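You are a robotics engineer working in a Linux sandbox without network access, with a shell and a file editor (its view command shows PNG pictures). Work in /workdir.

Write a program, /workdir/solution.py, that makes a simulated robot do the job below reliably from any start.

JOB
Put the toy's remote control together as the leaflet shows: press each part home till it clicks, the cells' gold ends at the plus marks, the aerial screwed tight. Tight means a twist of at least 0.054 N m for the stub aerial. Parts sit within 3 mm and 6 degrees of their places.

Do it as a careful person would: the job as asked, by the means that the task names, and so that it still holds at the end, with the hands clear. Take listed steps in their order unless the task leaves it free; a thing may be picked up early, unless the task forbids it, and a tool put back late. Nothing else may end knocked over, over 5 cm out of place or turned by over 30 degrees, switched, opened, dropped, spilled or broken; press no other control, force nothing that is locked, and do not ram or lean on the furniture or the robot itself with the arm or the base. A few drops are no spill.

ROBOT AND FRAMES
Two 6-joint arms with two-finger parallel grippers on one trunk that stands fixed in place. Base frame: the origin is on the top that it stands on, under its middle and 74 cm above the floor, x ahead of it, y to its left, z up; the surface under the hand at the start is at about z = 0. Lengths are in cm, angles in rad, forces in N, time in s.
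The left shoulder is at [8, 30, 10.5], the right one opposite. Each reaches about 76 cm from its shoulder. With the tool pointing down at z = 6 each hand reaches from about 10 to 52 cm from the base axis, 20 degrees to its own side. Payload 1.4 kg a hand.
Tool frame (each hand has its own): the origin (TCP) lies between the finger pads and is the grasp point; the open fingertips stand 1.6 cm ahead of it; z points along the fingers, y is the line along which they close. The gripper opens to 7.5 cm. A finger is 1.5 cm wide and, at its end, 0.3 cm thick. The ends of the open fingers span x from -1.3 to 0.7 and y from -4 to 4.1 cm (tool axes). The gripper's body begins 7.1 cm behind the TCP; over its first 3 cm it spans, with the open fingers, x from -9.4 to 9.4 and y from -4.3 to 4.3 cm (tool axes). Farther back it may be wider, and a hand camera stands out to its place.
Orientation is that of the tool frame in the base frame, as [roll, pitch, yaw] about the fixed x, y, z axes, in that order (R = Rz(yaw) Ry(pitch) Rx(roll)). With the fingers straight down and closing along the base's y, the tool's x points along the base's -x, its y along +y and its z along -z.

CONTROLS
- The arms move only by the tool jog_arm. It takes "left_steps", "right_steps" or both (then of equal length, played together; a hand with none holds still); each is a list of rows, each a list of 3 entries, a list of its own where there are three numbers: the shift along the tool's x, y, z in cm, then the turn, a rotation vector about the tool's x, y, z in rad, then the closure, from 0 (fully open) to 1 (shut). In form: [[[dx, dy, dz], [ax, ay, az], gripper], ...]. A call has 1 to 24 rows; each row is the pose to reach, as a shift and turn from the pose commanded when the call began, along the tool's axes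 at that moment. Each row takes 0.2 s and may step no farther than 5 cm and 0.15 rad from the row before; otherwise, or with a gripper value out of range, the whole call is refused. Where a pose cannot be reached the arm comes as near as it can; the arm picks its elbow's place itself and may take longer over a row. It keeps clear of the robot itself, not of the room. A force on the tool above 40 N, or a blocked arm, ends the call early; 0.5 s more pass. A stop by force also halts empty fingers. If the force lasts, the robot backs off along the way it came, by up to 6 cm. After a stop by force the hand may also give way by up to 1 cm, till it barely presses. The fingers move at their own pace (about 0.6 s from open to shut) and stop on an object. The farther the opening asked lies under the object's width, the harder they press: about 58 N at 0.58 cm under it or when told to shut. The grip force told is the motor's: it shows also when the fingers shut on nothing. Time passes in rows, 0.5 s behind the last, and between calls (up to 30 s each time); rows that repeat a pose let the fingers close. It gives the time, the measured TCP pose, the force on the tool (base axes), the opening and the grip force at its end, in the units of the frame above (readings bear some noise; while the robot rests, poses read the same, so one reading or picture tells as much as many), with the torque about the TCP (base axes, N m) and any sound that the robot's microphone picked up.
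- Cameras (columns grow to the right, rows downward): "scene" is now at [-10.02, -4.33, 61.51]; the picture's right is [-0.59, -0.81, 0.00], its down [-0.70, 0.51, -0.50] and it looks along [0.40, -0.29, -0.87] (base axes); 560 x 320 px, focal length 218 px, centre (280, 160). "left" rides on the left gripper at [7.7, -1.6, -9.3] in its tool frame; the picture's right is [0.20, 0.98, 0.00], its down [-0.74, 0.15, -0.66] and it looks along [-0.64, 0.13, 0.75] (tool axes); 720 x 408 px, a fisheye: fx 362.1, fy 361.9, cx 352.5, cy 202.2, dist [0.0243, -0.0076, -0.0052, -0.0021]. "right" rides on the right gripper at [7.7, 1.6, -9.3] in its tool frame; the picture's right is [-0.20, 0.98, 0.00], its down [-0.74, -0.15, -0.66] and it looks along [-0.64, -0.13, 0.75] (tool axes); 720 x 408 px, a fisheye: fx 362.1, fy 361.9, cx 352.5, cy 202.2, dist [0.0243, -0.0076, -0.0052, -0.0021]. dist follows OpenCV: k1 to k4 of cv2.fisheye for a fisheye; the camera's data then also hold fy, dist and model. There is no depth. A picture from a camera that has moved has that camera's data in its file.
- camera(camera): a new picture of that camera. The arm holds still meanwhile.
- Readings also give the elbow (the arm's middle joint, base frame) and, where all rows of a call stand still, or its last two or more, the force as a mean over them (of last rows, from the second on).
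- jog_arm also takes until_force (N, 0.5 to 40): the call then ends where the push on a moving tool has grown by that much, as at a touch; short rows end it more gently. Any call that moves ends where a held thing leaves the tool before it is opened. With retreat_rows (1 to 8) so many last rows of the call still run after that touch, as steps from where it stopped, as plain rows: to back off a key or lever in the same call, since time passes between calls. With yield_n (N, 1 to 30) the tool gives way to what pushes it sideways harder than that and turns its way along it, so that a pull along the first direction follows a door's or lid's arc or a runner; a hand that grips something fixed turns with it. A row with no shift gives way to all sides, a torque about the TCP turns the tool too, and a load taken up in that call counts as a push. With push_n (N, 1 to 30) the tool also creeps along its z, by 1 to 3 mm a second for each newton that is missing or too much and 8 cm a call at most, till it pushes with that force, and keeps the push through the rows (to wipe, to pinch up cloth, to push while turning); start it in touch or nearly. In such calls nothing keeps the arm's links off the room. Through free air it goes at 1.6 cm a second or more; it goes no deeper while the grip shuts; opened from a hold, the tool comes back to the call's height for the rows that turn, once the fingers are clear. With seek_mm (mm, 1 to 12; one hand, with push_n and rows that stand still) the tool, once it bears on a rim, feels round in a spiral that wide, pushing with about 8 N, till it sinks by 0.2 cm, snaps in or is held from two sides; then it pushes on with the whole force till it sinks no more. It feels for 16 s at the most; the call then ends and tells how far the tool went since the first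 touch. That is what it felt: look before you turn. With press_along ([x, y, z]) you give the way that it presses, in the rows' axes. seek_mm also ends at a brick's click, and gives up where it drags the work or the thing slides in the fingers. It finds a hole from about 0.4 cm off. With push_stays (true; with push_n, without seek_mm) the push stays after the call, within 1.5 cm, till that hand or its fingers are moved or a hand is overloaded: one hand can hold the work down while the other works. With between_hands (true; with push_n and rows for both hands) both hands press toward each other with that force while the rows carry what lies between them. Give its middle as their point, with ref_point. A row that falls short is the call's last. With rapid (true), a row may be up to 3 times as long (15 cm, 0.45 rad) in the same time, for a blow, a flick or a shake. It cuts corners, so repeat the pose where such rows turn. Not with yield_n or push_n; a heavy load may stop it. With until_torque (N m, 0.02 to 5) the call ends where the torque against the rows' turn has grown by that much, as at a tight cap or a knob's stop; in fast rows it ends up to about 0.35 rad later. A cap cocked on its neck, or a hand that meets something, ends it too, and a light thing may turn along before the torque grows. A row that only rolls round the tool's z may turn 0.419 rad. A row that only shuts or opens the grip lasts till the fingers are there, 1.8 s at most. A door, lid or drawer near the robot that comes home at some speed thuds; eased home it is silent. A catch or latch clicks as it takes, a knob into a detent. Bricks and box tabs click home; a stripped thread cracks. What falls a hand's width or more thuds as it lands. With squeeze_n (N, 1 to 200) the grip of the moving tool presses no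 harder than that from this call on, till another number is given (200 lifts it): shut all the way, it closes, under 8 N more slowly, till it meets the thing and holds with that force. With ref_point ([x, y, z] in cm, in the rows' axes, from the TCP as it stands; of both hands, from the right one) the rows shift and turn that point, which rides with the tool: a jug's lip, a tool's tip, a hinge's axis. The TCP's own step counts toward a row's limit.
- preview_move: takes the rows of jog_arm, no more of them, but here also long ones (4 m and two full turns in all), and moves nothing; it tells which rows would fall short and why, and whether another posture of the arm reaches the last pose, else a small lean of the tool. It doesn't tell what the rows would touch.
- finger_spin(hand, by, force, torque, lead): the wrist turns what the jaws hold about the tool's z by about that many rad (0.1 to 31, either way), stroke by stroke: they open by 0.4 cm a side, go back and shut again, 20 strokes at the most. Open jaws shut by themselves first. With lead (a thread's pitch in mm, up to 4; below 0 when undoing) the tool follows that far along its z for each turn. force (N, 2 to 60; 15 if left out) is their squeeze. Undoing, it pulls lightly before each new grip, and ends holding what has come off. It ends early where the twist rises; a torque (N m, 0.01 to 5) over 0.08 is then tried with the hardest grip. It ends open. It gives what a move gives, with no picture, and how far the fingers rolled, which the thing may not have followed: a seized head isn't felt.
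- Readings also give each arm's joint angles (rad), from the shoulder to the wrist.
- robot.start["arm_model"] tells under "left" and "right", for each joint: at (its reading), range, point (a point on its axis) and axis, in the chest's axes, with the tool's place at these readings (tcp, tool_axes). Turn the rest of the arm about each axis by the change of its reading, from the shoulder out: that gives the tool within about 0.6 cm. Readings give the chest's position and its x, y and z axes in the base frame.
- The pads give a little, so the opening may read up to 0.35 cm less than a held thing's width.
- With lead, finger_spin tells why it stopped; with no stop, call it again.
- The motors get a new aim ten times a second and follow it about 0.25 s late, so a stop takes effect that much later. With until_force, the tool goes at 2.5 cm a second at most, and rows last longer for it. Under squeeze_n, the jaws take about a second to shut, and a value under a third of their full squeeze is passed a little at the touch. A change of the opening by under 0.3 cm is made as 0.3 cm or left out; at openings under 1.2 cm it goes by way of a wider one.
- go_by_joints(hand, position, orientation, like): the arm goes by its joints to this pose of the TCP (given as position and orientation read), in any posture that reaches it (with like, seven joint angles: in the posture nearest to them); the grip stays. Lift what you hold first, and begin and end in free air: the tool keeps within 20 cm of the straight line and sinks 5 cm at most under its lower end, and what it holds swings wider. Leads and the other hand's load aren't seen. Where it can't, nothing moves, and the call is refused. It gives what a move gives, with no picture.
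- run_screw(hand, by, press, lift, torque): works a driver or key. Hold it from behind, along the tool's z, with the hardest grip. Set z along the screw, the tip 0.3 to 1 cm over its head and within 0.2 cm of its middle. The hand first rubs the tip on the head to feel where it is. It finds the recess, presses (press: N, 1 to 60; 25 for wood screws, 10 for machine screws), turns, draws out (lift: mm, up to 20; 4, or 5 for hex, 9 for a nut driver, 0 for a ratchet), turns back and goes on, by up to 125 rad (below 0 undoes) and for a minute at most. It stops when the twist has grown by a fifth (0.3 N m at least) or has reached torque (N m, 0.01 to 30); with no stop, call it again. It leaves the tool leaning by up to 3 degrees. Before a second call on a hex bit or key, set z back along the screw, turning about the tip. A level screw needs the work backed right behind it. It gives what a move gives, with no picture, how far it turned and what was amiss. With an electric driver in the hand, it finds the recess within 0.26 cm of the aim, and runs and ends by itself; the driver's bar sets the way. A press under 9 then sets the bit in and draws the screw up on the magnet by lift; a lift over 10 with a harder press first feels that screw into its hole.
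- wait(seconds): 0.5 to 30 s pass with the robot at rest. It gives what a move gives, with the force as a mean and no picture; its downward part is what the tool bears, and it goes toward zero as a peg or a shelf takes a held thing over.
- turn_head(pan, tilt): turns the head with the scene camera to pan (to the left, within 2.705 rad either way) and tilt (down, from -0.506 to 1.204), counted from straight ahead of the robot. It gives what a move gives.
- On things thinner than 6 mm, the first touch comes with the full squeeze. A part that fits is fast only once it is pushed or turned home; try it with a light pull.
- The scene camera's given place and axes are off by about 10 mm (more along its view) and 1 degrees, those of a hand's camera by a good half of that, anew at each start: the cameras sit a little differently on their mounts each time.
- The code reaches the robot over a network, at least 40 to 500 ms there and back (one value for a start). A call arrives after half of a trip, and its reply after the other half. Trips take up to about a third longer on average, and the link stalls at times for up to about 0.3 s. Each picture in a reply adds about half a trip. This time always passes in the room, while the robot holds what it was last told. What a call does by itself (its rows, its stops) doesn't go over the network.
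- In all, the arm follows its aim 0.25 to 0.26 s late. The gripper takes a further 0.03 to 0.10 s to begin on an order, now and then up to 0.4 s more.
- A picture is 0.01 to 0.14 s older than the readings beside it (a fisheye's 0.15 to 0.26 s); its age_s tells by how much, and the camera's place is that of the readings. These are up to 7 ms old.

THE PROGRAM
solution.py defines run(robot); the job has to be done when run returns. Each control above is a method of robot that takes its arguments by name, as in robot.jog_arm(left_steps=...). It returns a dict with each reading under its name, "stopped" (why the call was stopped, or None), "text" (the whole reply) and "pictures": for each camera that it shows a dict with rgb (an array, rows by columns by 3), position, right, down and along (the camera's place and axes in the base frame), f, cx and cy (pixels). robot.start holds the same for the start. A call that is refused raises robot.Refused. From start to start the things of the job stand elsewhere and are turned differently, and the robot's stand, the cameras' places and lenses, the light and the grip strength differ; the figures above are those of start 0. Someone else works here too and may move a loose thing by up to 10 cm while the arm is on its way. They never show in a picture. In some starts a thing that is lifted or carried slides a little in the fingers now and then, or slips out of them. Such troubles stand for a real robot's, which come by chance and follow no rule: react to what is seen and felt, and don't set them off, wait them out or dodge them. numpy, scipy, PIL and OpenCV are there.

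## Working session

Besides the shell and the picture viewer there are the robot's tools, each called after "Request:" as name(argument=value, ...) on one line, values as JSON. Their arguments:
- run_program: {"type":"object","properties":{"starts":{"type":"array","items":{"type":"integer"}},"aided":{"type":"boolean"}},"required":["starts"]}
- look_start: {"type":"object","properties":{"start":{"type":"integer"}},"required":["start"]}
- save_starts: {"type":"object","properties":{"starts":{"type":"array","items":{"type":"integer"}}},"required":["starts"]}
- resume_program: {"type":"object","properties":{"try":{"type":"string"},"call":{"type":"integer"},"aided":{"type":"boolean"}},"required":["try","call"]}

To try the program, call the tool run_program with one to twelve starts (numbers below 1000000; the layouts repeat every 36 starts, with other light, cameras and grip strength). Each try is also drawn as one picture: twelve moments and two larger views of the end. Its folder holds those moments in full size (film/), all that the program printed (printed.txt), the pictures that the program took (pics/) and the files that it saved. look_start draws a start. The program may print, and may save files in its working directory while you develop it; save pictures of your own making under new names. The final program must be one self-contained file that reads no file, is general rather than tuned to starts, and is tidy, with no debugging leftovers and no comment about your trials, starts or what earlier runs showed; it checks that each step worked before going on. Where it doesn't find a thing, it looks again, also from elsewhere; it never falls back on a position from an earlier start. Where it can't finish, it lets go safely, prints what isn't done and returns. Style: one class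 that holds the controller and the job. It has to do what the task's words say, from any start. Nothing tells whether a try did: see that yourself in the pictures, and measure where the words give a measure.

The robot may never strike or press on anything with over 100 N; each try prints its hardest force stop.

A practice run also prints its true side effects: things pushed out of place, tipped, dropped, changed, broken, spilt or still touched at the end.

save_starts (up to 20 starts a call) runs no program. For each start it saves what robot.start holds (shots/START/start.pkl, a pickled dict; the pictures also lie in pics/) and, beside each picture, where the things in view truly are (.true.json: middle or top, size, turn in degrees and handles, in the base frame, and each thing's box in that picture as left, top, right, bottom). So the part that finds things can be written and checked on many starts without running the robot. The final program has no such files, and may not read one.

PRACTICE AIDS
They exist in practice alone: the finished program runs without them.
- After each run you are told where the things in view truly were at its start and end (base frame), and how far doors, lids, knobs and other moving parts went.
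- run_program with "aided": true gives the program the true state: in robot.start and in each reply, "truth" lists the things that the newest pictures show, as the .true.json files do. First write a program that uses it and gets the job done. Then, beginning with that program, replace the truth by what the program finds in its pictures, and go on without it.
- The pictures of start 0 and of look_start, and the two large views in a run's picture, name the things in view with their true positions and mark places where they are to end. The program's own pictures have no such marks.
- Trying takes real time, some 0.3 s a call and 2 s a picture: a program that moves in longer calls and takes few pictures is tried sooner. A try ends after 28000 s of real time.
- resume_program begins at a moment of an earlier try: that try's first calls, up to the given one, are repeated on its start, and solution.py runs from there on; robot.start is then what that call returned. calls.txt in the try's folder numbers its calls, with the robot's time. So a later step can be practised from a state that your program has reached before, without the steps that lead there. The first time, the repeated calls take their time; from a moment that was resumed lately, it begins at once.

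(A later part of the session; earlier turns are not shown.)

```bash
cd /workdir && cat src/f_look.py src/i_find.py
```

```text
    # ------------------------------------------------------------ looking with the hands

    def calibrate_camera(self, arm):
        """Finds where the camera sits on its hand from the outline of the open fingers."""
        picture = self.call("camera", camera=arm.hand)["pictures"][arm.hand]
        arm.white = table_colour(picture)
        given = inverse(camera_of(picture)) @ tool_of(self.reading, arm.hand)
        shot = develop(picture, arm.white, None)
        shot.hidden[335:] = True
        fingers = finger_solids(self.opening(arm))
        _, guess = search(shot, fingers, [DARK], given, lattice(np.eye(3), (1.2, 1.2, 1.6), (6, 6, 4)), count=600)
        result = fit([(shot, fingers, [])], guess, belief(given, [0.5, 0.5, 0.6] + [0.012] * 3), (10, 7, 5, 3, 2, 1.5))
        arm.mount = inverse(result.pose)
        if result.quality < 0.55 and len(self.shunned) < 4:
            raise RuntimeError(f"the {arm.hand} fingers can't be made out")

    def snap(self, arm):
        """A new picture, with the hand's own fingers masked."""
        picture = self.call("camera", camera=arm.hand)["pictures"][arm.hand]
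        shot = develop(picture, arm.white, self.tool(arm) @ arm.mount)
        shot.arm, shot.joints = arm, self.joints(arm) - arm.bias
        shot.fingers = finger_solids(self.opening(arm)), inverse(arm.mount)
        shot.hidden = paint(shot, *shot.fingers)
        shot.hidden[392:] = True
        shot.hidden[345:, :290] = shot.hidden[345:, 420:] = True
        return shot

    def solids(self, thing):
        """A thing's solids; the case's include what sits fast in it."""
        if thing is not self.case:
            return thing.kind.solids
        return sum([moved(t.seated, t.kind.solids) for t in self.things if t.fast], thing.kind.solids)

    def masked(self, shot, thing):
        """The shot without what may hide a thing: its neighbours, parts loose in the case and the part held."""
        view = inverse(shot.camera)
        hidden = shot.hidden.copy()
        for t in self.things:
            if t is thing or t.pose is None or t.fast or t is self.rest or t is self.case:
                continue
            vague = t.seated is not None or t.tumbled and thing is self.case
            if t is shot.arm.held:
                hidden |= paint(shot, t.kind.solids, inverse(shot.arm.mount) @ t.in_tool, 1)
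            elif t.holder is None and t.kind is not thing.kind and (t.trust > SURE or vague):
                hidden |= paint(shot, t.kind.solids, view @ t.pose, 9 if vague else 1)
        return Rec(**dict(vars(shot), hidden=hidden))

    def beyond(self, thing, spot):
        """How far a spot lies outside a thing, as seen from above."""
        if thing.pose is None or thing.holder is not None:
            return np.inf
        return box_gaps([column(thing.pose, thing.kind.low, thing.kind.high)], np.array([(*spot[:2], 0)]))[0]

    def support(self, thing, spot):
        """The height at which a thing lies at a spot. It is not firm when astray, nor is a cell at the rest's edge."""
        gap = np.inf if thing.name in LARGE else self.beyond(self.rest, spot)
        perched = thing.name == "cell" and -0.8 < gap < 2.9
        raised = 0.45 if perched else (gap < 0) * (1.5 if thing.name == "board" else REST_TOP)
        if thing.astray and self.beyond(self.case, spot) < 1.5:
            raised = 2.65 if self.face.fast and self.beyond(self.face, spot) < 0.3 else 1.5
        return Rec(height=thing.kind.stand + raised, raised=raised > 0, firm=not (perched or thing.astray))

    def lying_belief(self, shot, thing, T):
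        """A thing that lies firm lies flat, as far as the arm's own pose is known."""
        world = shot.camera @ T
        support = self.support(thing, world[:2, 3])
        level = flat(*world[:2, 3], world[2, 3] if thing.astray else support.height, yaw_of(world))
        J = np.kron(np.eye(2), level[:3, :3].T) @ sensitivity(shot.arm, shot.joints + shot.arm.bias, world[:3, 3])
        own = [3, 3, 0.15, 0.01, 0.01, 0.5] if support.firm else [3, 3, 0.15, 0.01, 0.15, 0.5]
        if thing.astray:
            own[2:5] = 0.8, 0.2, 0.2
        spread = J @ shot.arm.spread @ J.T + np.diag(np.square(own))
        return Rec(pose=inverse(shot.camera) @ level, information=np.linalg.inv(spread), rise=np.sqrt(spread[2, 2]))

    def remote_in(self, shot):
        return [(self.solids(self.case), inverse(shot.camera) @ self.case.pose)]

    def rate(self, shot, thing, T, prior, spans=(6, 4, 2.5, 1.5), others=()):
        """Fits a thing's edges, beginning at T in the camera's frame, and rates the fit by edges and colours."""
        solids = self.solids(thing)
        result = fit([(shot, solids, others)], T, prior, spans)
        probes = probes_of(solids, result.pose, 2000, others)
        result.score = likeness(shot, probes, thing.kind.colours, result.pose[None], 0.05)[0]
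        result.merit = result.score + result.quality if result.count > 15 else 0.0
        result.trust = result.merit * result.count / (result.count + 15)
        return result

    def examine(self, shot, thing, guess, reach, turn):
        """The best fit of a thing that lies within reach and turn of a guessed pose."""
        solids, colours, period = self.solids(thing), thing.kind.colours, thing.kind.period
        view = inverse(shot.camera)
        T = view @ guess
        others = self.remote_in(shot) if thing.astray else []
        results = [self.rate(shot, thing, T, self.lying_belief(shot, thing, T), others=others)] if turn < 1 else []
        if results and results[0].quality > 0.72 and results[0].score > 0.5:
            return results[0]
        axes = np.c_[view[:3, :2], unit(T[:3, 3]) / abs(view[:3, 2] @ unit(T[:3, 3]))]
        rise = self.lying_belief(shot, thing, T).rise
        size = (thing.kind.high - thing.kind.low)[:2].max()
        step = 0.09 if size > 10 else 0.26
        count = int(min(turn, period / 2) / step)
        turns = np.arange(-count, count + 1) * step
        _, T = search(shot, solids, colours, T, lattice(axes, (reach, reach, 0), (6, 6, 0)), turns)
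        if thing.astray:
            results.append(self.rate(shot, thing, T, self.lying_belief(shot, thing, T), others=others))
        for flip in (0, PI) if count * step > 2 and size > 4 else (0,):
            shifts = lattice(axes, (reach / 5, reach / 5, 1.5 * rise), (4, 4, 2 if rise > 0.3 else 0))
            _, fine = search(shot, solids, colours, T @ flat(0, 0, 0, flip), shifts,
                             np.array([0, -1, 1]) * step / 3 if period else (0,), 500)
            results.append(self.rate(shot, thing, fine, self.lying_belief(shot, thing, fine), others=others))
        return max(results, key=lambda result: result.merit)

    def rivals(self, shot, thing, T):
        """The other small things that are taken to lie where this one would, at that pose in the camera's frame."""
        middle, twins = carry(shot.camera @ T, thing.kind.middle), max(1.4, np.linalg.norm(T[:3, 3]) / 12)
        others = [t for t in self.things[len(LARGE):] if t is not thing and t.pose is not None and t.holder is None]
        gaps = [np.linalg.norm((carry(t.pose, t.kind.middle) - middle)[:2]) for t in others]
        return [t for t, gap in zip(others, gaps) if thing.name not in LARGE and (
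            gap < twins if upright(t.name) == upright(thing.name) else gap < 1.4 and t.seated is None)]

    def plausible(self, shot, thing, T):
        """Tells whether a thing can lie at that pose in the camera's frame, and is not just a bit of the remote."""
        middle = carry(shot.camera @ T, thing.kind.middle)
        if not self.may_lie(middle[None])[0]:
            return False
        if not thing.astray:
            return not (thing.tumbled and thing.handled and self.beyond(self.case, middle) < -0.3)
        points = carry(T, probes_of(thing.kind.solids, T, 300).points)
        rows, columns, _ = look_up(shot, project(shot.lens, points))
        own = sum(shot.odds[colour, rows, columns] for colour in thing.kind.colours)
        alike = [NAVY, PALE, DARK, STEEL] if thing.kind.colours == [DARK] else thing.kind.colours
        behind = np.isin(cast(self.remote_in(shot), unit(points))[1], alike)
        borne = any(self.beyond(t, middle) < thing.kind.high[0] + 0.5 for t in self.things if t is not thing)
        return borne and 0.3 < middle[2] < 8 and (thing.name in LARGE or own @ behind < 0.65 * own.sum())

    def candidates(self, shot, thing, reach, turn, anywhere):
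        """The good fits of a thing near where it was last seen, else anywhere in the picture.

        A faint fit will do for a small part that shows just where it was last seen well.
        """
        def good(result):
            clear = result.quality > 0.45 and result.score > 0.25 and result.merit > 0.9
            faint = known and result.quality > 0.5 and result.score > 0.15
            expected = faint and np.linalg.norm(offset(thing.pose, shot.camera @ result.pose)[:2]) < 1
            if not (clear or expected or result.quality > 0.62 and result.count > 200):
                return False
            return self.plausible(shot, thing, result.pose) and not any(
                upright(t.name) == upright(thing.name) or t.trust > result.trust
                for t in self.rivals(shot, thing, result.pose))

        view, results = self.masked(shot, thing), []
        known = thing.pose is not None and thing.trust > SURE and thing.name not in LARGE
        if thing.tumbled and thing.pose is not None:
            height = max(self.support(thing, thing.pose[:2, 3]).height, thing.astray * thing.pose[2, 3])
            guess = flat(*thing.pose[:2, 3], height, yaw_of(thing.pose))
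            results = [self.examine(view, thing, guess, *scope) for scope in ((1.0, 0.2), (reach, PI))]
        elif thing.pose is not None:
            results = [self.examine(view, thing, thing.pose, reach, turn if thing.trust else PI)]
        results = [result for result in results if good(result)]
        if anywhere and not any(result.merit > 1.2 for result in results):
            reach = 0.6 + (thing.kind.high - thing.kind.low).max() / 4
            others = [self.examine(view, thing, guess, reach, PI) for guess in self.patches(view, thing)[:4]]
            least = max([result.merit + 0.15 for result in results], default=1.05)
            results += [result for result in others if good(result) and result.merit > least and result.quality > 0.5]
        return results

    def locate(self, shot, thing, reach=1.5, turn=0.2, anywhere=False):
        """Finds a thing in a picture and notes its pose; for one that has tumbled, each way of lying is tried."""
        known = thing.name, thing.astray
        names = [name for name in KINDS if upright(name) == upright(thing.name)]
        if thing.astray or thing.tumbled and thing.handled:
            self.locate(shot, self.case)
        forms = [(name, astray) for name in names for astray in (False, True) if thing.handled or not astray]
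        found = []
        for name, astray in forms if thing.tumbled else [known]:
            reshape(thing, name, astray)
            for result in self.candidates(shot, thing, reach, turn, anywhere):
                inside = thing.tumbled and self.beyond(self.case, (shot.camera @ result.pose)[:2, 3]) < 0
                doubt = 0.2 * (astray != inside) + 0.05 * (name != known[0])
                found.append((result.merit - doubt, (name, astray), result))
        _, form, best = max(found, key=lambda entry: entry[0], default=(0, known, None))
        reshape(thing, *form)
        if best is not None:
            if self.end_for_end(shot, thing, best.pose):
                reshape(thing, OTHER_END_UP.get(thing.name, thing.name), thing.astray)
                turned = best.pose @ flat(0, 0, 0, PI)
                best = self.rate(self.masked(shot, thing), thing, turned, self.lying_belief(shot, thing, turned))
            self.note(shot, thing, best)
        return best

    def blocked(self, shot, boxes):
        """The pixels that show the robot or one of the boxes."""
        view = inverse(shot.camera)
        mask = paint(shot, [box_solid(*box) for box in boxes + self.stand], view, 0)
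        for arm in self.arms.values():
            centres, radii = self.balls(arm, self.joints(arm))
            own = arm is getattr(shot, "arm", None)
            for centre, radius in list(zip(carry(view, centres), radii))[:(arm.links < 2).sum() if own else None]:
                if centre[2] > radius:
                    distance = centre[2] if shot.lens.dist is None else np.linalg.norm(centre)
                    size = radius * shot.lens.focal[0] / distance
                    mask |= np.linalg.norm(pixel_grid(shot.lens) - project(shot.lens, centre), axis=2) < 0.85 * size
        return mask

    def patches(self, shot, thing):
        """Poses at the patches of a thing's colours and about its size, the likeliest first.

        The outlines of the robot and the leaflet are known only roughly, so patches are taken with and without them.
        """
        extent = thing.kind.high - thing.kind.low
        blocked = self.blocked(shot, self.room[:2])
        core = distance_transform_edt(blocked) > 22
        hidden = shot.hidden
        if thing is not self.case and not thing.astray and self.case.pose is not None:
            hidden = hidden | paint(shot, *self.remote_in(shot)[0], 3)
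        found = []
        for mask, doubt in ((hidden | blocked, 0), (hidden, 0.4)):
            for pixels in blobs(Rec(odds=shot.odds, hidden=mask), thing.kind.colours, 40):
                middle = thing.kind.low[2] + 0.45 * extent[2]
                spot = on_plane(shot.lens, shot.camera, pixels.mean(0), middle + thing.kind.stand)
                spot = on_plane(shot.lens, shot.camera, pixels.mean(0), middle + self.support(thing, spot).height)
                distance = np.linalg.norm(spot - shot.camera[:3, 3])
                share = len(pixels) * (distance / shot.lens.focal[0]) ** 2 / (extent[0] * extent[1])
                away = 0 if thing.pose is None else np.linalg.norm(spot[:2] - thing.pose[:2, 3])
                free = self.may_lie(spot[None])[0] and core[tuple(pixels.T[::-1])].mean() < 0.5
                fresh = all(np.linalg.norm(guess[:2, 3] - spot[:2]) > 0.7 for _, guess in found)
                if 0.25 < share < 3.5 and distance < 55 and away < 22 and free and fresh:
                    guess = flat(*spot[:2], self.support(thing, spot).height)
                    found.append((abs(np.log(share)) + away / 8 + doubt, guess))
        return [guess for _, guess in sorted(found, key=lambda entry: entry[0])]

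    def has_moved(self, thing, seen, variances):
        turn = wrap(yaw_of(seen) - yaw_of(thing.pose), thing.kind.period) if thing.name in LARGE else 0
        shift = np.linalg.norm(seen[:2, 3] - thing.pose[:2, 3])
        return shift > 0.8 + 2 * np.sqrt(variances[:2].sum()) or abs(turn) > 0.03 + 3 * np.sqrt(variances[5])

    def note(self, shot, thing, result):
        """Takes a sighting into the things' poses and into the arm's calibration."""
        arm = shot.arm
        seen = shot.camera @ result.pose
        J = sensitivity(arm, shot.joints + arm.bias, seen[:3, 3])
        if thing.group is None or self.has_moved(thing, seen, np.diag(J @ arm.spread @ J.T)):
            self.groups += 1
            thing.group, thing.trust = self.groups, 0.0
        for rival in self.rivals(shot, thing, result.pose):
            rival.pose = rival.group = None
        support = self.support(thing, seen[:2, 3])
        level = support.firm and not thing.tumbled and (arm.caution or seen[2, 2] > np.cos(LEVEL))
        if result.quality > 0.55 and level and arm.held is None:
            noise = 4 * np.linalg.inv(result.information + 1e-3 * np.eye(6)) + np.diag([0.1] * 3 + [0.006] * 3) ** 2
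            self.sightings = self.sightings[:48] + self.sightings[48:][-40:] + [Rec(
                hand=arm.hand, joints=shot.joints, in_tool=arm.mount @ result.pose, height=support.height,
                group=thing.group, information=np.linalg.inv(noise))]
            solve_errors(self.arms, self.sightings)
            shot.camera = forward(arm, shot.joints + arm.bias) @ arm.mount
        self.put(thing, shot.camera @ result.pose)
        thing.trust = max(thing.trust, result.trust)
        if thing is self.case:
            self.read_marks(shot, result.pose)

    def read_marks(self, shot, T):
        """Adds up, for each cell's bay, how much redder its end towards the aerial is than the other."""
        spots = np.array([[(x + way, CELL_ROW, 0.27) for way in (1, -1)] for x in (2.81, -2.81)])
        patches = spots[:, :, None] + lattice(np.eye(3), (0.2, 0.2, 0), (1, 1, 0))
        rows, columns, shown = look_up(shot, project(shot.lens, carry(T, patches)))
        self.plus += (shot.odds[RED, rows, columns] * shown).mean(2) @ (1, -1)

    def end_for_end(self, shot, thing, T):
        """Tells whether a knob's bore or the face cover's arrows and hole show at the other end than in that pose."""
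        if upright(thing.name) == "knob":
            T = T @ thing.kind.frame
            facing = -unit(T[:3, 3]) @ T[:3, 2]
            end = lattice(np.eye(3), (0.35, 0.35, 0), (5, 5, 0)) + (facing > 0) * KINDS["knob"].high * EZ
            rows, columns, shown = look_up(shot, project(shot.lens, carry(T, end)))
            bore = np.percentile(shot.light[rows, columns], 75) - shot.light[rows, columns].min() > 0.75
            return shown.all() and abs(facing) > 0.4 and np.linalg.norm(T[:3, 3]) < 28 and bore == (facing > 0)
        marks = np.array([(6.83, 0, 1.44), (5.28, 0, 1.44), (2.92, 0, 1.44), (-4.1, 1.18, 1.44), (-4.1, -1.18, 1.44)])
        rows, columns, shown = look_up(shot, project(shot.lens, carry(T, np.array([marks, marks * (-1, -1, 1)]))))
        here, there = ((1 - shot.odds[ORANGE, rows, columns]) * shown).sum(1)
        return thing is self.face and there > here + 0.5

    def put(self, thing, T):
        thing.pose = T
        if thing is self.case:
            for part in self.things:
                if part.seated is not None:
                    part.pose = T @ part.seated

    def viewpoints(self, arm, point, distance, headings, leans):
        """Tool poses from which the camera has the point just beyond the fingertips."""
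        sight = arm.mount[:3, :3] @ unit((0, -0.22, 1))
        bearing = np.arctan2(*(point - arm.points[0])[1::-1])
        poses = []
        for heading, lean in zip(headings, leans):
            turn = rotation(bearing * EZ) @ rotation((lean[0], -lean[1], 0)) @ rotation(heading * EZ) @ DOWN
            poses.append(pose(point - turn @ (sight * distance + arm.mount[:3, 3]), turn))
        return np.array(poses)

    def vantage(self, arm, point, distance=20, heading=0.0, lean=(0.0, 0.1)):
        """The clear pose for a look at the point that is nearest to the one asked, or None."""
        options = np.array([(h, side, ahead) for h in np.arange(-1.8, 1.9, 0.45) for side in (0, -0.3, 0.3, -0.6, 0.6)
                            for ahead in (-0.7, -0.5, -0.3, -0.1, 0.1, 0.3, 0.5, 0.75)])
        poses = self.viewpoints(arm, point, distance, options[:, 0], options[:, 1:])
        joints = backward(arm, poses)
        room, near, fenced = self.clearance(arm, joints, partner=self.other(arm).held is not None)
        costs = 0.4 * abs(options[:, 0] - heading) + abs(options[:, 1:] - lean).sum(1) + 0.3 * np.maximum(3 - room, 0)
        costs[(leeway(arm, joints) < 0.05) | (room < 1.5) | (near < 1.5) | (fenced < 2.5)] = np.inf
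        return poses[costs.argmin()] if np.isfinite(costs.min()) else None

    def measure_held(self, shot, loose=False):
        """Fits the pose of the part in the fingers, which is near its anchor unless it has slid."""
        arm = shot.arm
        part, view = arm.held, inverse(arm.mount)
        axes = view[:3, :3]
        T = view @ part.in_tool
        if not loose:
            pitch = 0.03 if part.kind.high[0] > 2 else 0.008
            prior = belief(view @ part.anchor, [0.15, 0.06, 0.02, 0.008, pitch, 0.012], axes)
            return self.rate(shot, part, T, prior, (4, 2.5, 1.5), self.remote_in(shot))
        if part.kind.high[0] > 2:
            shifts, sigmas = lattice(axes, (1.0, 0.1, 0.9), (8, 1, 6)), [0.5, 0.08, 0.5, 0.02, 0.2, 0.02]
        else:
            shifts, sigmas = lattice(axes, (0, 0.1, 0.8), (0, 1, 8)), [0.15, 0.08, 0.25, 0.02, 0.06, 0.02]
        _, guess = search(shot, part.kind.solids, part.kind.colours, T, shifts)
        return self.rate(shot, part, guess, belief(T, sigmas, axes), (8, 6, 4, 2.5, 1.5))

    # ------------------------------------------------------------ finding things

    def photograph_room(self):
        shots = []
        for pan in (0, 0.8, -0.8):
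            self.call("turn_head", pan=pan, tilt=1.05)
            picture = self.call("camera", camera="scene")["pictures"]["scene"]
            shots.append(develop(picture, table_colour(picture), camera_of(picture)))
            shots[-1].hidden = self.blocked(shots[-1], [])
        return shots

    def calibrate_head(self, shots):
        """Corrects the place of the head's camera by the things that the hands have found."""
        middle = flat(25, 0)
        solids = sum([moved(inverse(middle) @ t.pose, t.kind.solids) for t in self.things if t.pose is not None], [])
        given = inverse(shots[0].camera) @ middle
        shifts, prior = lattice(np.eye(3), (4, 4, 0), (8, 8, 0)), belief(given, [2, 2, 1.5, 0.02, 0.02, 0.02])
        _, guess = search(shots[0], solids, [NAVY, ORANGE, PALE], given, shifts, count=3000)
        fitted = fit([(shots[0], solids, [])], guess, prior, (5, 4, 3, 2, 1.5)).pose
        for shot in shots:
            shot.camera = shot.camera @ given @ inverse(fitted)

    def map_room(self, shots):
        """Finds the leaflet and the table's edges; walls stand at two of these and a neighbour's table at a third."""
        views = np.array([ground_view(shot) for shot in shots])
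        bare = views.sum(0) / np.maximum((views != 0).sum(0), 1)
        table, (depth, width) = table_frame(bare)
        inside = (abs(carry(inverse(table), GROUND)[..., :2]) < (depth, width)).all(-1)
        leaflet = leaflet_frame(bare * inside, yaw_of(table))
        self.room = [(leaflet, (0, -21, -9), (19, 21, 6)), (leaflet, (2.5, -21, -9), (16, 21, 27)),
                     (table, (depth, -200, -9), (200, 200, 99)), (table, (-200, -200, -9), (200, -width, 99)),
                     (table, (-200, width + 5, -9), (200, 200, 28)), (table, (-200, width, -9), (200, 200, -1)),
                     (table, (-200, -200, -9), (-depth, 200, -1))]

    def nearest_arms(self, point):
        return sorted(self.arms.values(), key=lambda arm: np.linalg.norm(arm.points[0, :2] - point[:2]))

    def scan(self, shot, wanted):
        """Takes from a picture the large things that are known already, and the wanted ones that it shows."""
        view = inverse(shot.camera)
        for thing in self.things:
            if thing.pose is None or thing.holder or thing.seated is not None:
                continue
            middle = carry(view, thing.pose[:3, 3])
            in_view = np.linalg.norm(middle) < 50 and look_up(shot, project(shot.lens, middle))[2]
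            if in_view and (thing.name in LARGE or any(t.name == thing.name for t in wanted)):
                self.locate(shot, thing, 3.0)
        for thing in wanted:
            if thing.pose is None:
                self.locate(shot, thing, anywhere=True)

    def all_found(self, wanted):
        """Once each of the things seems to be found, takes a closer look at the doubtful ones."""
        if all(thing.pose is not None for thing in wanted):
            for thing in wanted:
                if thing.pose is not None and thing.trust < SURE and self.tuned():
                    self.inspect(thing)
        return all(thing.pose is not None for thing in wanted)

    def search_table(self, wanted, rounds=3):
        """Looks over the table with the hands' cameras, bit by bit; tells whether the wanted things were found."""
        reach = np.min([np.linalg.norm(GROUND - arm.points[0] * (1, 1, 0), axis=2) for arm in self.arms.values()], 0)
        worth = np.exp(-(((GROUND - (25, -5, 0)) / (30, 55, 1)) ** 2).sum(2))
        worth *= self.may_lie(GROUND) & (reach > 7) & (reach < 56)
        for distance, heading in ((33, 0.0), (27, 0.9), (23, -0.9))[:rounds]:
            unseen = worth * self.random.uniform(0.8, 1.2, worth.shape)
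            heading += self.random.uniform(-0.5, 0.5) * min(len(self.shunned), 2)
            for _ in range(32):
                if self.all_found(wanted):
                    return True
                density = cv2.GaussianBlur(unseen, (0, 0), 5) * (unseen > 0)
                if density.max() < 0.04:
                    break
                point = GROUND.reshape(-1, 3)[density.argmax()]
                unseen[np.linalg.norm(GROUND - point, axis=2) < 5] = 0
                arm = self.nearest_arms(point)[0]
                if self.aim(arm, point, distance=distance, heading=heading):
                    shot = self.snap(arm)
                    self.scan(shot, wanted)
                    shot.hidden |= self.blocked(shot, self.room[:2])
                    close = np.linalg.norm(GROUND - shot.camera[:3, 3], axis=2) < distance + 11
                    clear = close & (ground_view(shot) != 0)
                    unseen[cv2.erode(clear.astype(np.uint8), np.ones((5, 5), np.uint8)) > 0] = 0
        return self.all_found(wanted)

    def tumble(self, thing):
        """Allows that a part lies in another way than it did."""
        if thing.place is not None:
            thing.seated, thing.tumbled, thing.trust = None, True, 0.0

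    def inspect(self, thing):
        """Looks at a thing from close by, if need be from several sides; unless it shows there, its pose is forgotten.

        Where no camera gets near, a good earlier sighting will do for the first try.
        """
        near, far = self.nearest_arms(thing.pose[:2, 3])
        sightings, believed = 0, thing.trust > SURE and not self.shunned
        for arm, view in ((near, {}), (near, dict(distance=28, heading=1.0)), (far, dict(distance=26)),
                          (near, dict(distance=28, heading=-1.0)), (near, dict(distance=22, heading=0.5))):
            if not self.aim(arm, carry(thing.pose, (0, 0, 0.5)), **view):
                continue
            believed = False
            if self.locate(self.snap(arm), thing, 3.0, 0.3, anywhere=True):
                sightings += 1
                if thing.trust > SURE or sightings == 3:
                    thing.tumbled = False
                    return True
            elif not sightings:
                self.tumble(thing)
        if not believed:
            thing.pose = thing.group = None
        return believed

    def find(self, thing):
        """Looks at a thing where it was last seen; if it isn't there, searches the whole table."""
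        for _ in range(2):
            if (thing.pose is not None or self.search_table([thing])) and self.inspect(thing):
                return
        raise RuntimeError(f"the {thing.name} is lost")

    def tuned(self):
        return not any(arm.caution for arm in self.arms.values())

    def tune(self, arm):
        """Looks at a large thing from several postures, which tells how far the joints' readings are off."""
        def unhandy(thing):
            return abs(np.linalg.norm(thing.pose[:2, 3] - arm.points[0, :2]) - 28) + 8 * (thing is self.rest)

        sightings = 0
        for thing in sorted(self.things[:len(LARGE)], key=unhandy):
            for heading, lean, distance in ((0, (0, 0.1), 27), (1.3, (0.3, 0.3), 27), (-1.3, (-0.3, -0.1), 27),
                                            (0, (0, 0.5), 30), (0.4, (0, -0.1), 25)):
                if self.aim(arm, carry(thing.pose, (0, 0, 0.5)), distance=distance, heading=heading, lean=lean):
                    sightings += self.locate(self.snap(arm), thing, 3.0, 0.3, anywhere=True) is not None
            if sightings >= 4:
                arm.caution = 0.0
                return
        raise RuntimeError(f"the {arm.hand} hand's camera shows too little")

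    def survey(self):
        """Maps the room and finds the large things, by which the cameras and the arms are calibrated."""
        shots = self.photograph_room()
        self.map_room(shots)
        for arm in self.arms.values():
            self.rise(arm, 16 - self.tool(arm)[2, 3])
        if not self.search_table(self.things[:len(LARGE)]):
            raise RuntimeError("the case, the covers and the parts rest are not all found")
        for arm in self.arms.values():
            if arm.caution:
                self.tune(arm)
        self.calibrate_head(shots)
        self.map_room(shots)

    def take_stock(self):
        """Finds the small parts, so as to keep clear of them. One that stays hidden is sought when its turn comes."""
        self.search_table(self.things, 2)
        for thing in self.things:
            if thing.pose is None and thing.name == "aerial":
                self.find(thing)
            elif thing.pose is not None and thing.trust < SURE:
                self.inspect(thing)
```

```bash
cd /workdir && cat src/h_handle.py
```

```text
    # ------------------------------------------------------------ picking and placing

    def aim(self, arm, point, **view):
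        """Points a hand's camera at a spot, with the fingers out of the way; tells whether that could be done."""
        if arm.closure > 0.8 and arm.held is None:
            self.set_opening(arm, 3)
        tool = self.vantage(arm, point, **view)
        if tool is None:
            return False
        try:
            self.travel(arm, tool)
        except RuntimeError:
            return False
        return True

    def touch(self, arm, force=2.5, rows=6):
        """Creeps straight down till the tool bears with that force."""
        self.case.group = None
        for push in (force, force + 1):
            self.jog(arm, [np.zeros(6)] * rows, True, push_n=push, press_along=(-self.tool(arm)[2, :3]).tolist())
            if self.reading[arm.hand + "_ft_force"][2] > 0.8 * force:
                break

    def bear(self, arm, start, end, turn=0.0):
        """Takes the downward force at the fingertips from start to end, and turns them clockwise about the upright.

        Each joint is aimed as far beyond its place as the force will bend it, so that the push stays straight.
        """
        self.case.group, tool = None, self.tool(arm)
        tips = pose(carry(tool, (0.05, 0, TIP)))
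        shares = np.r_[np.linspace(0, 1, max(5, int(turn / 0.125) + 2)), 1, 1]
        turns = np.array([flat(0, 0, 0, -turn * share) for share in shares])
        joints = backward(arm, tips @ turns @ inverse(tips) @ tool)
        joints -= [(start + share * (end - start)) * jacobian(arm, posture, tips[:3, 3])[2] / STIFFNESS
                   for share, posture in zip(shares, joints)]
        poses = forward(arm, joints - arm.bias)
        return self.jog(arm, [offset(poses[0], row) for row in poses[1:]], True)

    def press(self, arm, forces, lowest=-np.inf):
        """Presses harder and harder on what the tool touches, and eases off again.

        It ends at a click, or where the fingertips sink below the lowest height in the case, having slid off.
        """
        load = 0
        for force in forces:
            load = force if self.bear(arm, load, force) else 0
            if self.clicked or not load or self.lowest_tip(arm, self.case.pose) + GIVE * load < lowest:
                break
        if load:
            self.bear(arm, load, 0)

    def lowest_tip(self, arm, frame=np.eye(4)):
        corners = [(x, side * (self.opening(arm) / 2 + 0.15), TIP) for x in (-0.3, 0.7) for side in (1, -1)]
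        return carry(inverse(frame) @ self.tool(arm), corners)[:, 2].min()

    def sight(self, shot, thing):
        """Finds a thing anew, keeping the turn that the plan counts on."""
        before, name = thing.pose, thing.name
        if self.locate(shot, thing, anywhere=True) is None or thing.name != name:
            raise RuntimeError(f"the {name} is not where it was")
        turn = yaw_of(thing.pose) - yaw_of(before)
        period = thing.kind.period
        self.put(thing, thing.pose @ flat(0, 0, 0, (wrap(turn, period) if period else 0) - turn))

    def pick(self, thing, plan):
        """Takes a thing. A touch on the ground beside it tells how far along the line of sight it lies."""
        arm, hold = plan.arm, plan.hold
        self.set_opening(arm, plan.opening)
        support = self.support(thing, thing.pose[:2, 3])
        back, feels = not support.raised, hold.feels and support.firm
        self.travel(arm, withdrawn(thing.pose @ plan.approach, thing.kind.lift, back))
        planned = thing.pose
        for height in (2.2, 0.2 if feels else 0.0):
            shot = self.snap(arm)
            self.sight(shot, thing)
            if np.linalg.norm(offset(planned, thing.pose) * (1, 1, 0, 0, 0, 6)) > 2.5:
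                raise RuntimeError(f"the {thing.name} has been moved")
            self.move(arm, withdrawn(thing.pose @ plan.approach, height, back), within=0.15)
        if feels:
            self.touch(arm)
            higher = self.lowest_tip(arm) - hold.ground - thing.pose[2, 3]
            self.trace("floor", higher)
            if higher > 1.1:
                raise RuntimeError(f"the fingers met something beside the {thing.name}")
            sight = thing.pose[:3, 3] - shot.camera[:3, 3]
            self.put(thing, shifted(thing.pose, sight * higher / min(sight[2], -3)))
            self.move(arm, thing.pose @ plan.approach, within=0.15)
        thing.handled = True
        self.grip(arm, GRIP)
        in_tool = inverse(self.tool(arm)) @ thing.pose
        self.trace("hold", offset(inverse(hold.tool), in_tool))
        if abs(arm.span - hold.width + 0.1) > min(0.35, hold.width / 2):
            raise RuntimeError(f"the grip on the {thing.name} failed")
        ideal = inverse(hold.tool)
        slip = np.r_[(in_tool - ideal)[:3, 3], rotvec(in_tool[:3, :3] @ ideal[:3, :3].T)] * (1, 0, 1, 0, 1, 0)
        arm.held, thing.holder, thing.group = thing, arm.hand, None
        thing.in_tool = thing.anchor = pose(ideal[:3, 3] + slip[:3], rotation(slip[3:]) @ ideal[:3, :3])
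        if thing.astray and self.sticks(arm):
            self.leave_stuck(arm)
            raise RuntimeError(f"the {thing.name} sticks in the case")
        thing.astray = self.clicked = False
        self.rise(arm, 4.5, back)

    def sticks(self, arm):
        """Pulls lightly at the part in the fingers; if the case comes along, lowers both again."""
        start, place = self.tool(arm), arm.held.place
        spot = carry(inverse(self.case.pose) @ start, arm.held.in_tool[:3, 3])
        inside = place is not None and self.beyond(self.case, carry(self.case.pose, spot)) < 0
        if not inside or spot[2] > place.pose[2, 3] + place.rim + 0.6:
            return False
        self.move(arm, shifted(start, 1.3 * EZ), within=0.2)
        shot = self.masked(self.snap(arm), self.case)
        along, behind = inverse(start @ arm.mount) @ self.case.pose, inverse(shot.camera) @ self.case.pose
        fits = [self.rate(shot, self.case, T, belief(T, [0.5] * 3 + [0.08] * 3), (10, 6, 4, 2.5, 1.5))
                for T in (along, behind)]
        best = max(fits, key=lambda result: result.quality)
        gone = carry(inverse(best.pose) @ along, spot)[2] - spot[2]
        self.trace("pull", (round(gone, 2), [round(result.quality, 2) for result in fits]))
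        if best.quality < 0.6 or gone > 0.6:
            return False
        self.move(arm, start, within=0.4)
        return True

    def leave_stuck(self, arm):
        part = arm.held
        self.let_go(arm, 0.45)
        part.seated = inverse(self.case.pose) @ part.pose
        reshape(part, upright(part.name))

    def set_down(self, arm, goal):
        """Sets the part in the fingers on the table."""
        part = arm.held
        tool = goal @ inverse(part.in_tool)
        self.travel(arm, shifted(tool, 4.5 * EZ))
        self.move(arm, shifted(tool, 0.7 * EZ))
        self.touch(arm)
        self.let_go(arm, 1.2)
        self.rise(arm, part.kind.lift)

    def check_held(self, shot, carried):
        """Measures how the part sits in the fingers; one that has been carried may have slid.

        A long part fits well even then, so it is sought more widely for as long as it stands out from the case. A true
        slide shows as a shift in the picture; a fit that differs in depth alone is a false one.
        """
        part = shot.arm.held
        result = self.measure_held(shot)
        long, high = part.kind.high[0] > 2, self.height(shot.arm, np.eye(4)) > 4.5
        if long and high or (long or carried) and result.merit < 1.2:
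            wider = self.measure_held(shot, True)
            sight, slide = unit(result.pose[:3, 3]), (wider.pose - result.pose)[:3, 3]
            shows = abs(sight @ slide) < 1.5 * np.linalg.norm(np.cross(sight, slide)) + 0.2
            if shows and wider.merit > result.merit + 0.15 and wider.quality > 0.55:
                result, part.anchor = wider, shot.arm.mount @ wider.pose
        part.in_tool = shot.arm.mount @ result.pose

    def compare(self, arm, seat, carried=False):
        """How far the part in the fingers is from a pose in the case's frame, by one picture of both."""
        shot = self.snap(arm)
        if self.locate(shot, self.case, anywhere=True) is None:
            raise RuntimeError("the case is not where it was")
        self.check_held(shot, carried)
        miss = offset(self.case.pose @ seat, self.tool(arm) @ arm.held.in_tool)
        self.trace("miss", miss)
        return miss

    def stroke(self, arm, goal, lift=1.6, aside=(0, 0)):
        """Lifts the tool and lowers it to the goal, from that far aside.

        The joints' friction acts alike in every stroke, so it cancels.
        """
        start = self.tool(arm)
        top = pose((*goal[:2, 3] + aside, max(goal[2, 3] + lift, start[2, 3])), goal[:3, :3])
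        raised = pose((*start[:2, 3], top[2, 3]), start[:3, :3])
        poses = np.vstack([[start], glide(start, raised, 2), glide(raised, top, 3), glide(top, goal, 6), [goal]])
        joints = backward(arm, poses)
        if leeway(arm, joints).min() < -0.01:
            raise RuntimeError("a pose is out of reach")
        poses = forward(arm, joints - arm.bias)
        self.jog(arm, [offset(poses[0], row) for row in poses[1:]], True)

    def steer(self, arm, seat, tolerance, tries):
        """Brings the part in the fingers to a pose in the case's frame."""
        for _ in range(tries):
            (self.move if tolerance > 0.3 else self.stroke)(arm, self.case.pose @ seat @ inverse(arm.held.in_tool))
            if self.off_by(arm.held, self.compare(arm, seat, True)) < tolerance:
                return

    def off_by(self, part, miss):
        return np.hypot(miss[0], abs(miss[1]) + part.kind.high[0] * abs(miss[5]))

    def learn_depth(self, arm, excess):
        """The part bore on something that much earlier than expected: it lies farther along the line of sight."""
        part = arm.held
        sight = part.in_tool[:3, 3] - arm.mount[:3, 3]
        part.in_tool = part.anchor = shifted(part.in_tool, sight * excess / -(self.tool(arm)[2, :3] @ sight))

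    def height(self, arm, seat):
        """How far the part in the fingers is above its seat, by the last picture and the readings since."""
        return offset(self.case.pose @ seat, self.tool(arm) @ arm.held.in_tool)[2]

    def approach(self, arm, place, seat):
        """Brings the part in the fingers to just above its place."""
        above = shifted(seat, (0, 1.5 * (place.name == "face cover"), 4.5))
        for _ in range(3):
            self.travel(arm, self.case.pose @ above @ inverse(arm.held.in_tool))
            if np.linalg.norm(self.compare(arm, above, True)[:2]) < 2:
                break
        self.steer(arm, shifted(seat, (place.rim + 1.4) * EZ), 0.5, 3)
        self.steer(arm, shifted(seat, (place.rim + 0.35) * EZ), 0.12, 3)

    def tap(self, arm, seat, shift, aside=(0, 0)):
        """Sets the part in the fingers lightly on the case, that far from its seat, and tells where it has landed."""
        self.stroke(arm, self.case.pose @ seat @ pose(shift) @ inverse(arm.held.in_tool), aside=aside)
        self.touch(arm, 3.5)
        return self.compare(arm, seat)

    def insert(self, arm, place, seat):
        """Taps the part on its place till it sinks onto its pins, and presses it.

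        The picture tells little of a small part's depth; its landings beside the pins do. A part that lands on the
        same spot wherever it is aimed is led there by its pins.
        """
        part, small = arm.held, arm.held.kind.high[0] < 2
        spots = lattice(np.eye(3), (0.4, 0.4, 0), (16, 16, 0))
        odds = (1 + (spots ** 2).sum(1) / 0.15 ** 2) ** -2.5
        if place.spot is None:
            beside = 0.45 * part.in_tool[1, :3] * (1, 1, 0) + (place.rim - 0.2) * EZ
            self.learn_depth(arm, np.clip(self.tap(arm, seat, beside)[2] - place.rim, -0.3, 0.6))
        level, taps, doubted = place.rim - 0.2, [], not small
        while len(taps) < 12:
            aim = spots[(np.exp(-((spots[:, None] - spots) ** 2).sum(2) / 0.1 ** 2) @ odds).argmax()]
            miss = self.tap(arm, seat, aim + min(level, place.rim) * EZ)
            level = miss[2]
            taps.append((aim[:2], miss[:2]))
            aims, landings = np.linalg.norm(np.ptp(taps[-4:], axis=0), axis=1)
            if len(taps) > 3 and aims > 0.2 and landings < 0.1:
                self.learn_depth(arm, level - place.entered + 0.15)
                level = place.entered - 0.15
            if not self.clicked and (level < place.entered or np.linalg.norm(miss[:2] - aim[:2]) < 0.1):
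                self.press(arm, place.pushes[:1 if len(taps) < 4 or np.linalg.norm(miss[:2]) > 0.15 else 3])
                sunk = self.height(arm, seat) < place.entered
                if not (self.clicked or sunk or part.name == "aerial"):
                    level = self.compare(arm, seat)[2]
                    sunk = level < place.entered
                if sunk and not self.clicked:
                    self.press(arm, place.pushes[1:])
                    if self.sticks(arm) if part.name == "aerial" else doubted or place.spot is None:
                        return
                    doubted = True
                    if not (self.clicked or part.name == "aerial"):
                        level = self.compare(arm, seat)[2]
            if self.clicked:
                return
            for spot, share in ((miss, 0.75), (aim, 0.3)):
                odds *= 1 - share * np.exp(-(((spots[:, :2] - spot[:2]) ** 2).sum(1) / 0.11 ** 2) ** 2)
            if small:
                excess = np.clip(0.7 * (level - place.rim), -0.1 - 0.25 * (level < place.entered), 0.3)
                self.learn_depth(arm, excess)
                level -= excess
        raise RuntimeError(f"the {part.name} does not go onto its pins")

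    def lay_on(self, arm, place, seat):
        """Lays the battery cover over its pins, as deep as the face cover lets the fingers go, and drops it on them.

        It comes down at a slant and meets the face cover's side, which sets it straight.
        """
        part, height = arm.held, place.rim
        for tries in range(14):
            inward = -0.15 if height > place.rim + 0.45 else 0.15
            miss = self.tap(arm, seat, (0, inward, place.rim) @ seat[:3, :3], -0.8 * self.case.pose[:2, 1])
            height = miss[2]
            if height < place.rim + 0.2 + 0.02 * tries and self.off_by(part, miss) < 0.08 + 0.01 * tries:
                return self.drop(arm)
        raise RuntimeError("the battery cover does not go onto its pins")

    def drop(self, arm):
        """Opens the fingers a little. A part that stays on top of its pins would topple, so it is gripped again."""
        part = arm.held
        self.let_go(arm, 0.45)
        shot = self.snap(arm)
        guesses = [inverse(shot.camera) @ shifted(part.pose, -depth * EZ) for depth in (0, 0.5)]
        fits = [self.rate(shot, part, T, belief(T, (0.02, 0.05, 0.3, 0.01, 0.01, 0.005)), others=self.remote_in(shot))
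                for T in guesses]
        sunk = -offset(guesses[0], max(fits, key=lambda result: result.merit).pose)[2]
        self.trace("drop", round(sunk, 2))
        if sunk < 0.3:
            self.grip(arm, GRIP)
            if arm.span > 0.5:
                arm.held, part.holder = part, arm.hand
                raise RuntimeError(f"the {part.name} has not dropped onto its pins")

    def clear_rim(self, arm):
        """Lifts the fingertips over the case's rim, since they would jam in it if they opened there."""
        lack = RIM + 0.25 - self.lowest_tip(arm, self.case.pose)
        if lack > 0.1:
            self.move(arm, shifted(self.tool(arm), lack * EZ), within=0.1)

    def let_go(self, arm, extra=0.7):
        part = arm.held
        self.put(part, self.tool(arm) @ part.in_tool)
        opening = min(self.opening(arm) + extra, 7.5)
        for _ in range(3):
            if self.set_opening(arm, opening) and self.opening(arm) > opening - 0.3:
                break
        arm.held = part.holder = part.group = None

    # ------------------------------------------------------------ working with shut fingertips

    def harmless(self, place=None):
        """The things of the remote that the fingertips may come near: the low ones and the one on that place."""
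        return [t for t in self.remote() if t.place is place or t.name not in ("aerial", "knob", "switch")]

    def hover(self, tools, extra, skip, gap=0.0):
        """Brings the fingertips over the handiest of some tool poses in the case's frame; gives the arm and pose."""
        costs = np.add([self.awkwardness(arm, self.case.pose @ tools, gap, skip) for arm in self.arms.values()], extra)
        if not np.isfinite(np.min(costs)):
            raise RuntimeError("no hand gets there")
        hand, way = np.unravel_index(np.argmin(costs), np.shape(costs))
        arm = self.arms[HANDS[hand]]
        self.set_opening(arm, gap)
        self.travel(arm, shifted(self.case.pose @ tools[way], 4.5 * EZ))
        self.sight(self.snap(arm), self.case)
        self.move(arm, shifted(self.case.pose @ tools[way], 2.2 * EZ))
        return arm, tools[way]

    def push_home(self, place):
        """Presses a part that lies on its place."""
        yaws = np.add.outer((0, PI), (0, 0.2, -0.2)).ravel() if place.gap else ROUND
        ways = np.array([(yaw, pitch) for yaw in yaws for pitch in (0, 0.15, -0.15, 0.35, -0.35)])
        tools = np.array([flat(*place.spot) @ poke(*way) for way in ways])
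        arm, tool = self.hover(tools, abs(np.sin(ways)) @ (2, 5), self.harmless(place), place.gap)
        for tries in range(6):
            self.stroke(arm, shifted(self.case.pose @ tool, 0.9 * EZ), 1.2)
            self.sight(self.snap(arm), self.case)
            miss = offset(self.case.pose @ tool, self.tool(arm))
            self.trace("tips", miss)
            if np.linalg.norm(miss[:2]) < 0.12 + 0.02 * tries:
                break
        self.touch(arm)
        self.press(arm, PUSHES, place.spot[2] - 0.3)
        self.rise(arm, 4.5)

    def shove(self, spot, heading):
        """Sweeps the fingertips level up to a spot of the remote's outline, which pushes in what stands out there."""
        ways = np.array([(yaw, back, side) for yaw in (PI, PI / 2, -PI / 2) for back in (0, 0.2, 0.4, 0.6)
                         for side in (0, 0.25, -0.25, 0.5, -0.5)])
        tools = np.array([flat(*spot, heading) @ pose(-1.6 * EX, -back * EY) @ pose(turn=side * EX) @ poke(yaw, 0)
                          for yaw, back, side in ways])
        ahead, skip = rotation(heading * EZ)[:, 0], self.harmless()
        ends = [self.awkwardness(arm, self.case.pose @ shifted(tools, 1.85 * ahead), 0.0, skip)
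                for arm in self.arms.values()]
        arm, tool = self.hover(tools, ends + abs(ways[:, 1:]).sum(1), skip)
        self.sight(self.snap(arm), self.case)
        self.move(arm, self.case.pose @ tool, within=0.15)
        self.case.group = None
        self.move(arm, self.case.pose @ shifted(tool, 1.85 * ahead), 0.3)
        self.move(arm, self.case.pose @ shifted(tool, 0.5 * ahead), within=0.6)
        self.rise(arm, 4.5)

    def square_up(self):
        """Pushes the battery cover flush with the face cover's ends and side, so that it drops onto its pins.

        A side that no hand gets to is left out.
        """
        for spot, heading in (((7.5, -0.8, 2.05), PI), ((-7.5, -0.8, 2.05), 0), ((0, -3.1, 2.05), PI / 2)):
            try:
                self.shove(spot, heading)
            except RuntimeError as trouble:
                self.trace("left out", trouble)
                self.free_hands()

    # ------------------------------------------------------------ the aerial's thread

    def on_stud(self, yaw):
        """The tool with its fingertips around the aerial's foot; at yaw 0 they flare away from the knob beside it."""
        return self.case.pose @ flat(STUD, BOARD_ROW) @ grasp(0, 3.4, yaw)

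    def sweep(self, arm):
        """The first and the last yaw of the longest clockwise stroke that the arm can make on the aerial."""
        yaws = np.arange(1.8, -1.9, -0.2)
        costs = self.awkwardness(arm, np.array([self.on_stud(yaw) for yaw in yaws]), 2.0, self.remote(), 1.5)
        spans = [(yaws[a], yaws[b]) for a in range(len(yaws)) for b in range(a, min(a + 13, len(yaws)))
                 if (costs[a:b + 1] < 1.3).all()]
        return max(spans, key=lambda span: span[0] - span[1] - 0.002 * abs(sum(span)), default=(yaws[0], yaws[0]))

    def regrip(self, arm):
        """Takes the aerial's foot anew, at the beginning of a stroke."""
        yaw = self.sweep(arm)[0]
        self.set_opening(arm, 2.0)
        self.move(arm, pose((*self.tool(arm)[:2, 3], self.on_stud(yaw)[2, 3] + 1.2), self.tool(arm)[:3, :3]), within=1)
        self.move(arm, shifted(self.on_stud(yaw), 1.2 * EZ), within=0.3)
        self.sight(self.snap(arm), self.case)
        self.move(arm, self.on_stud(yaw), within=0.15)
        self.grip(arm, GRIP)
        if abs(self.opening(arm) - 1.28) > 0.25:
            raise RuntimeError("the fingers missed the aerial")

    def twist(self, arm):
        return np.mean([self.call("wait", seconds=0.5)[arm.hand + "_torque"][2] for _ in range(8)])

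    def run_down(self, arm):
        """Turns the aerial down its thread in long strokes till near the end, and reads the twist that this takes."""
        thread = self.thread
        while thread.left > 0.1:
            start, case = yaw_of(self.tool(arm)), yaw_of(self.case.pose)
            span = -yaw_of(inverse(self.on_stud(self.sweep(arm)[1])) @ self.tool(arm))
            self.bear(arm, 0, 10)
            self.bear(arm, 10, 10, min(max(span, 0.4), 2.4, thread.left + 0.1))
            turn = wrap(start - yaw_of(self.tool(arm)))
            thread.left -= turn
            if thread.left < 6 or not thread.twists:
                thread.twists.append(self.twist(arm))
            self.bear(arm, 10, 0)
            self.regrip(arm)
            dragged = wrap(case - yaw_of(self.case.pose))
            thread.left = thread.left + dragged if dragged < 0.5 * turn + 0.1 else 0
        self.trace("free", np.round(thread.twists, 3))

    def screw_tight(self, arm):
        """Turns the aerial in short steps till it is tight, and gives the twist beyond that of the free thread.

        The hand bears down meanwhile, which keeps the case from turning along.
        """
        most, case = 0, yaw_of(self.case.pose)
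        for _ in range(12):
            span = -yaw_of(inverse(self.on_stud(self.sweep(arm)[1])) @ self.tool(arm))
            self.bear(arm, 0, 19)
            for _ in range(int(np.clip(span / 0.12, 3, 6))):
                self.bear(arm, 19, 19, 0.12)
                most = max(most, self.twist(arm) - np.median(self.thread.twists))
                self.trace("twist", round(most, 3))
                if most > 1.5 * TIGHT:
                    break
            self.bear(arm, 19, 0)
            if most > 1.5 * TIGHT:
                break
            self.regrip(arm)
            if wrap(case - yaw_of(self.case.pose)) > 0.3:
                break
        return most
```

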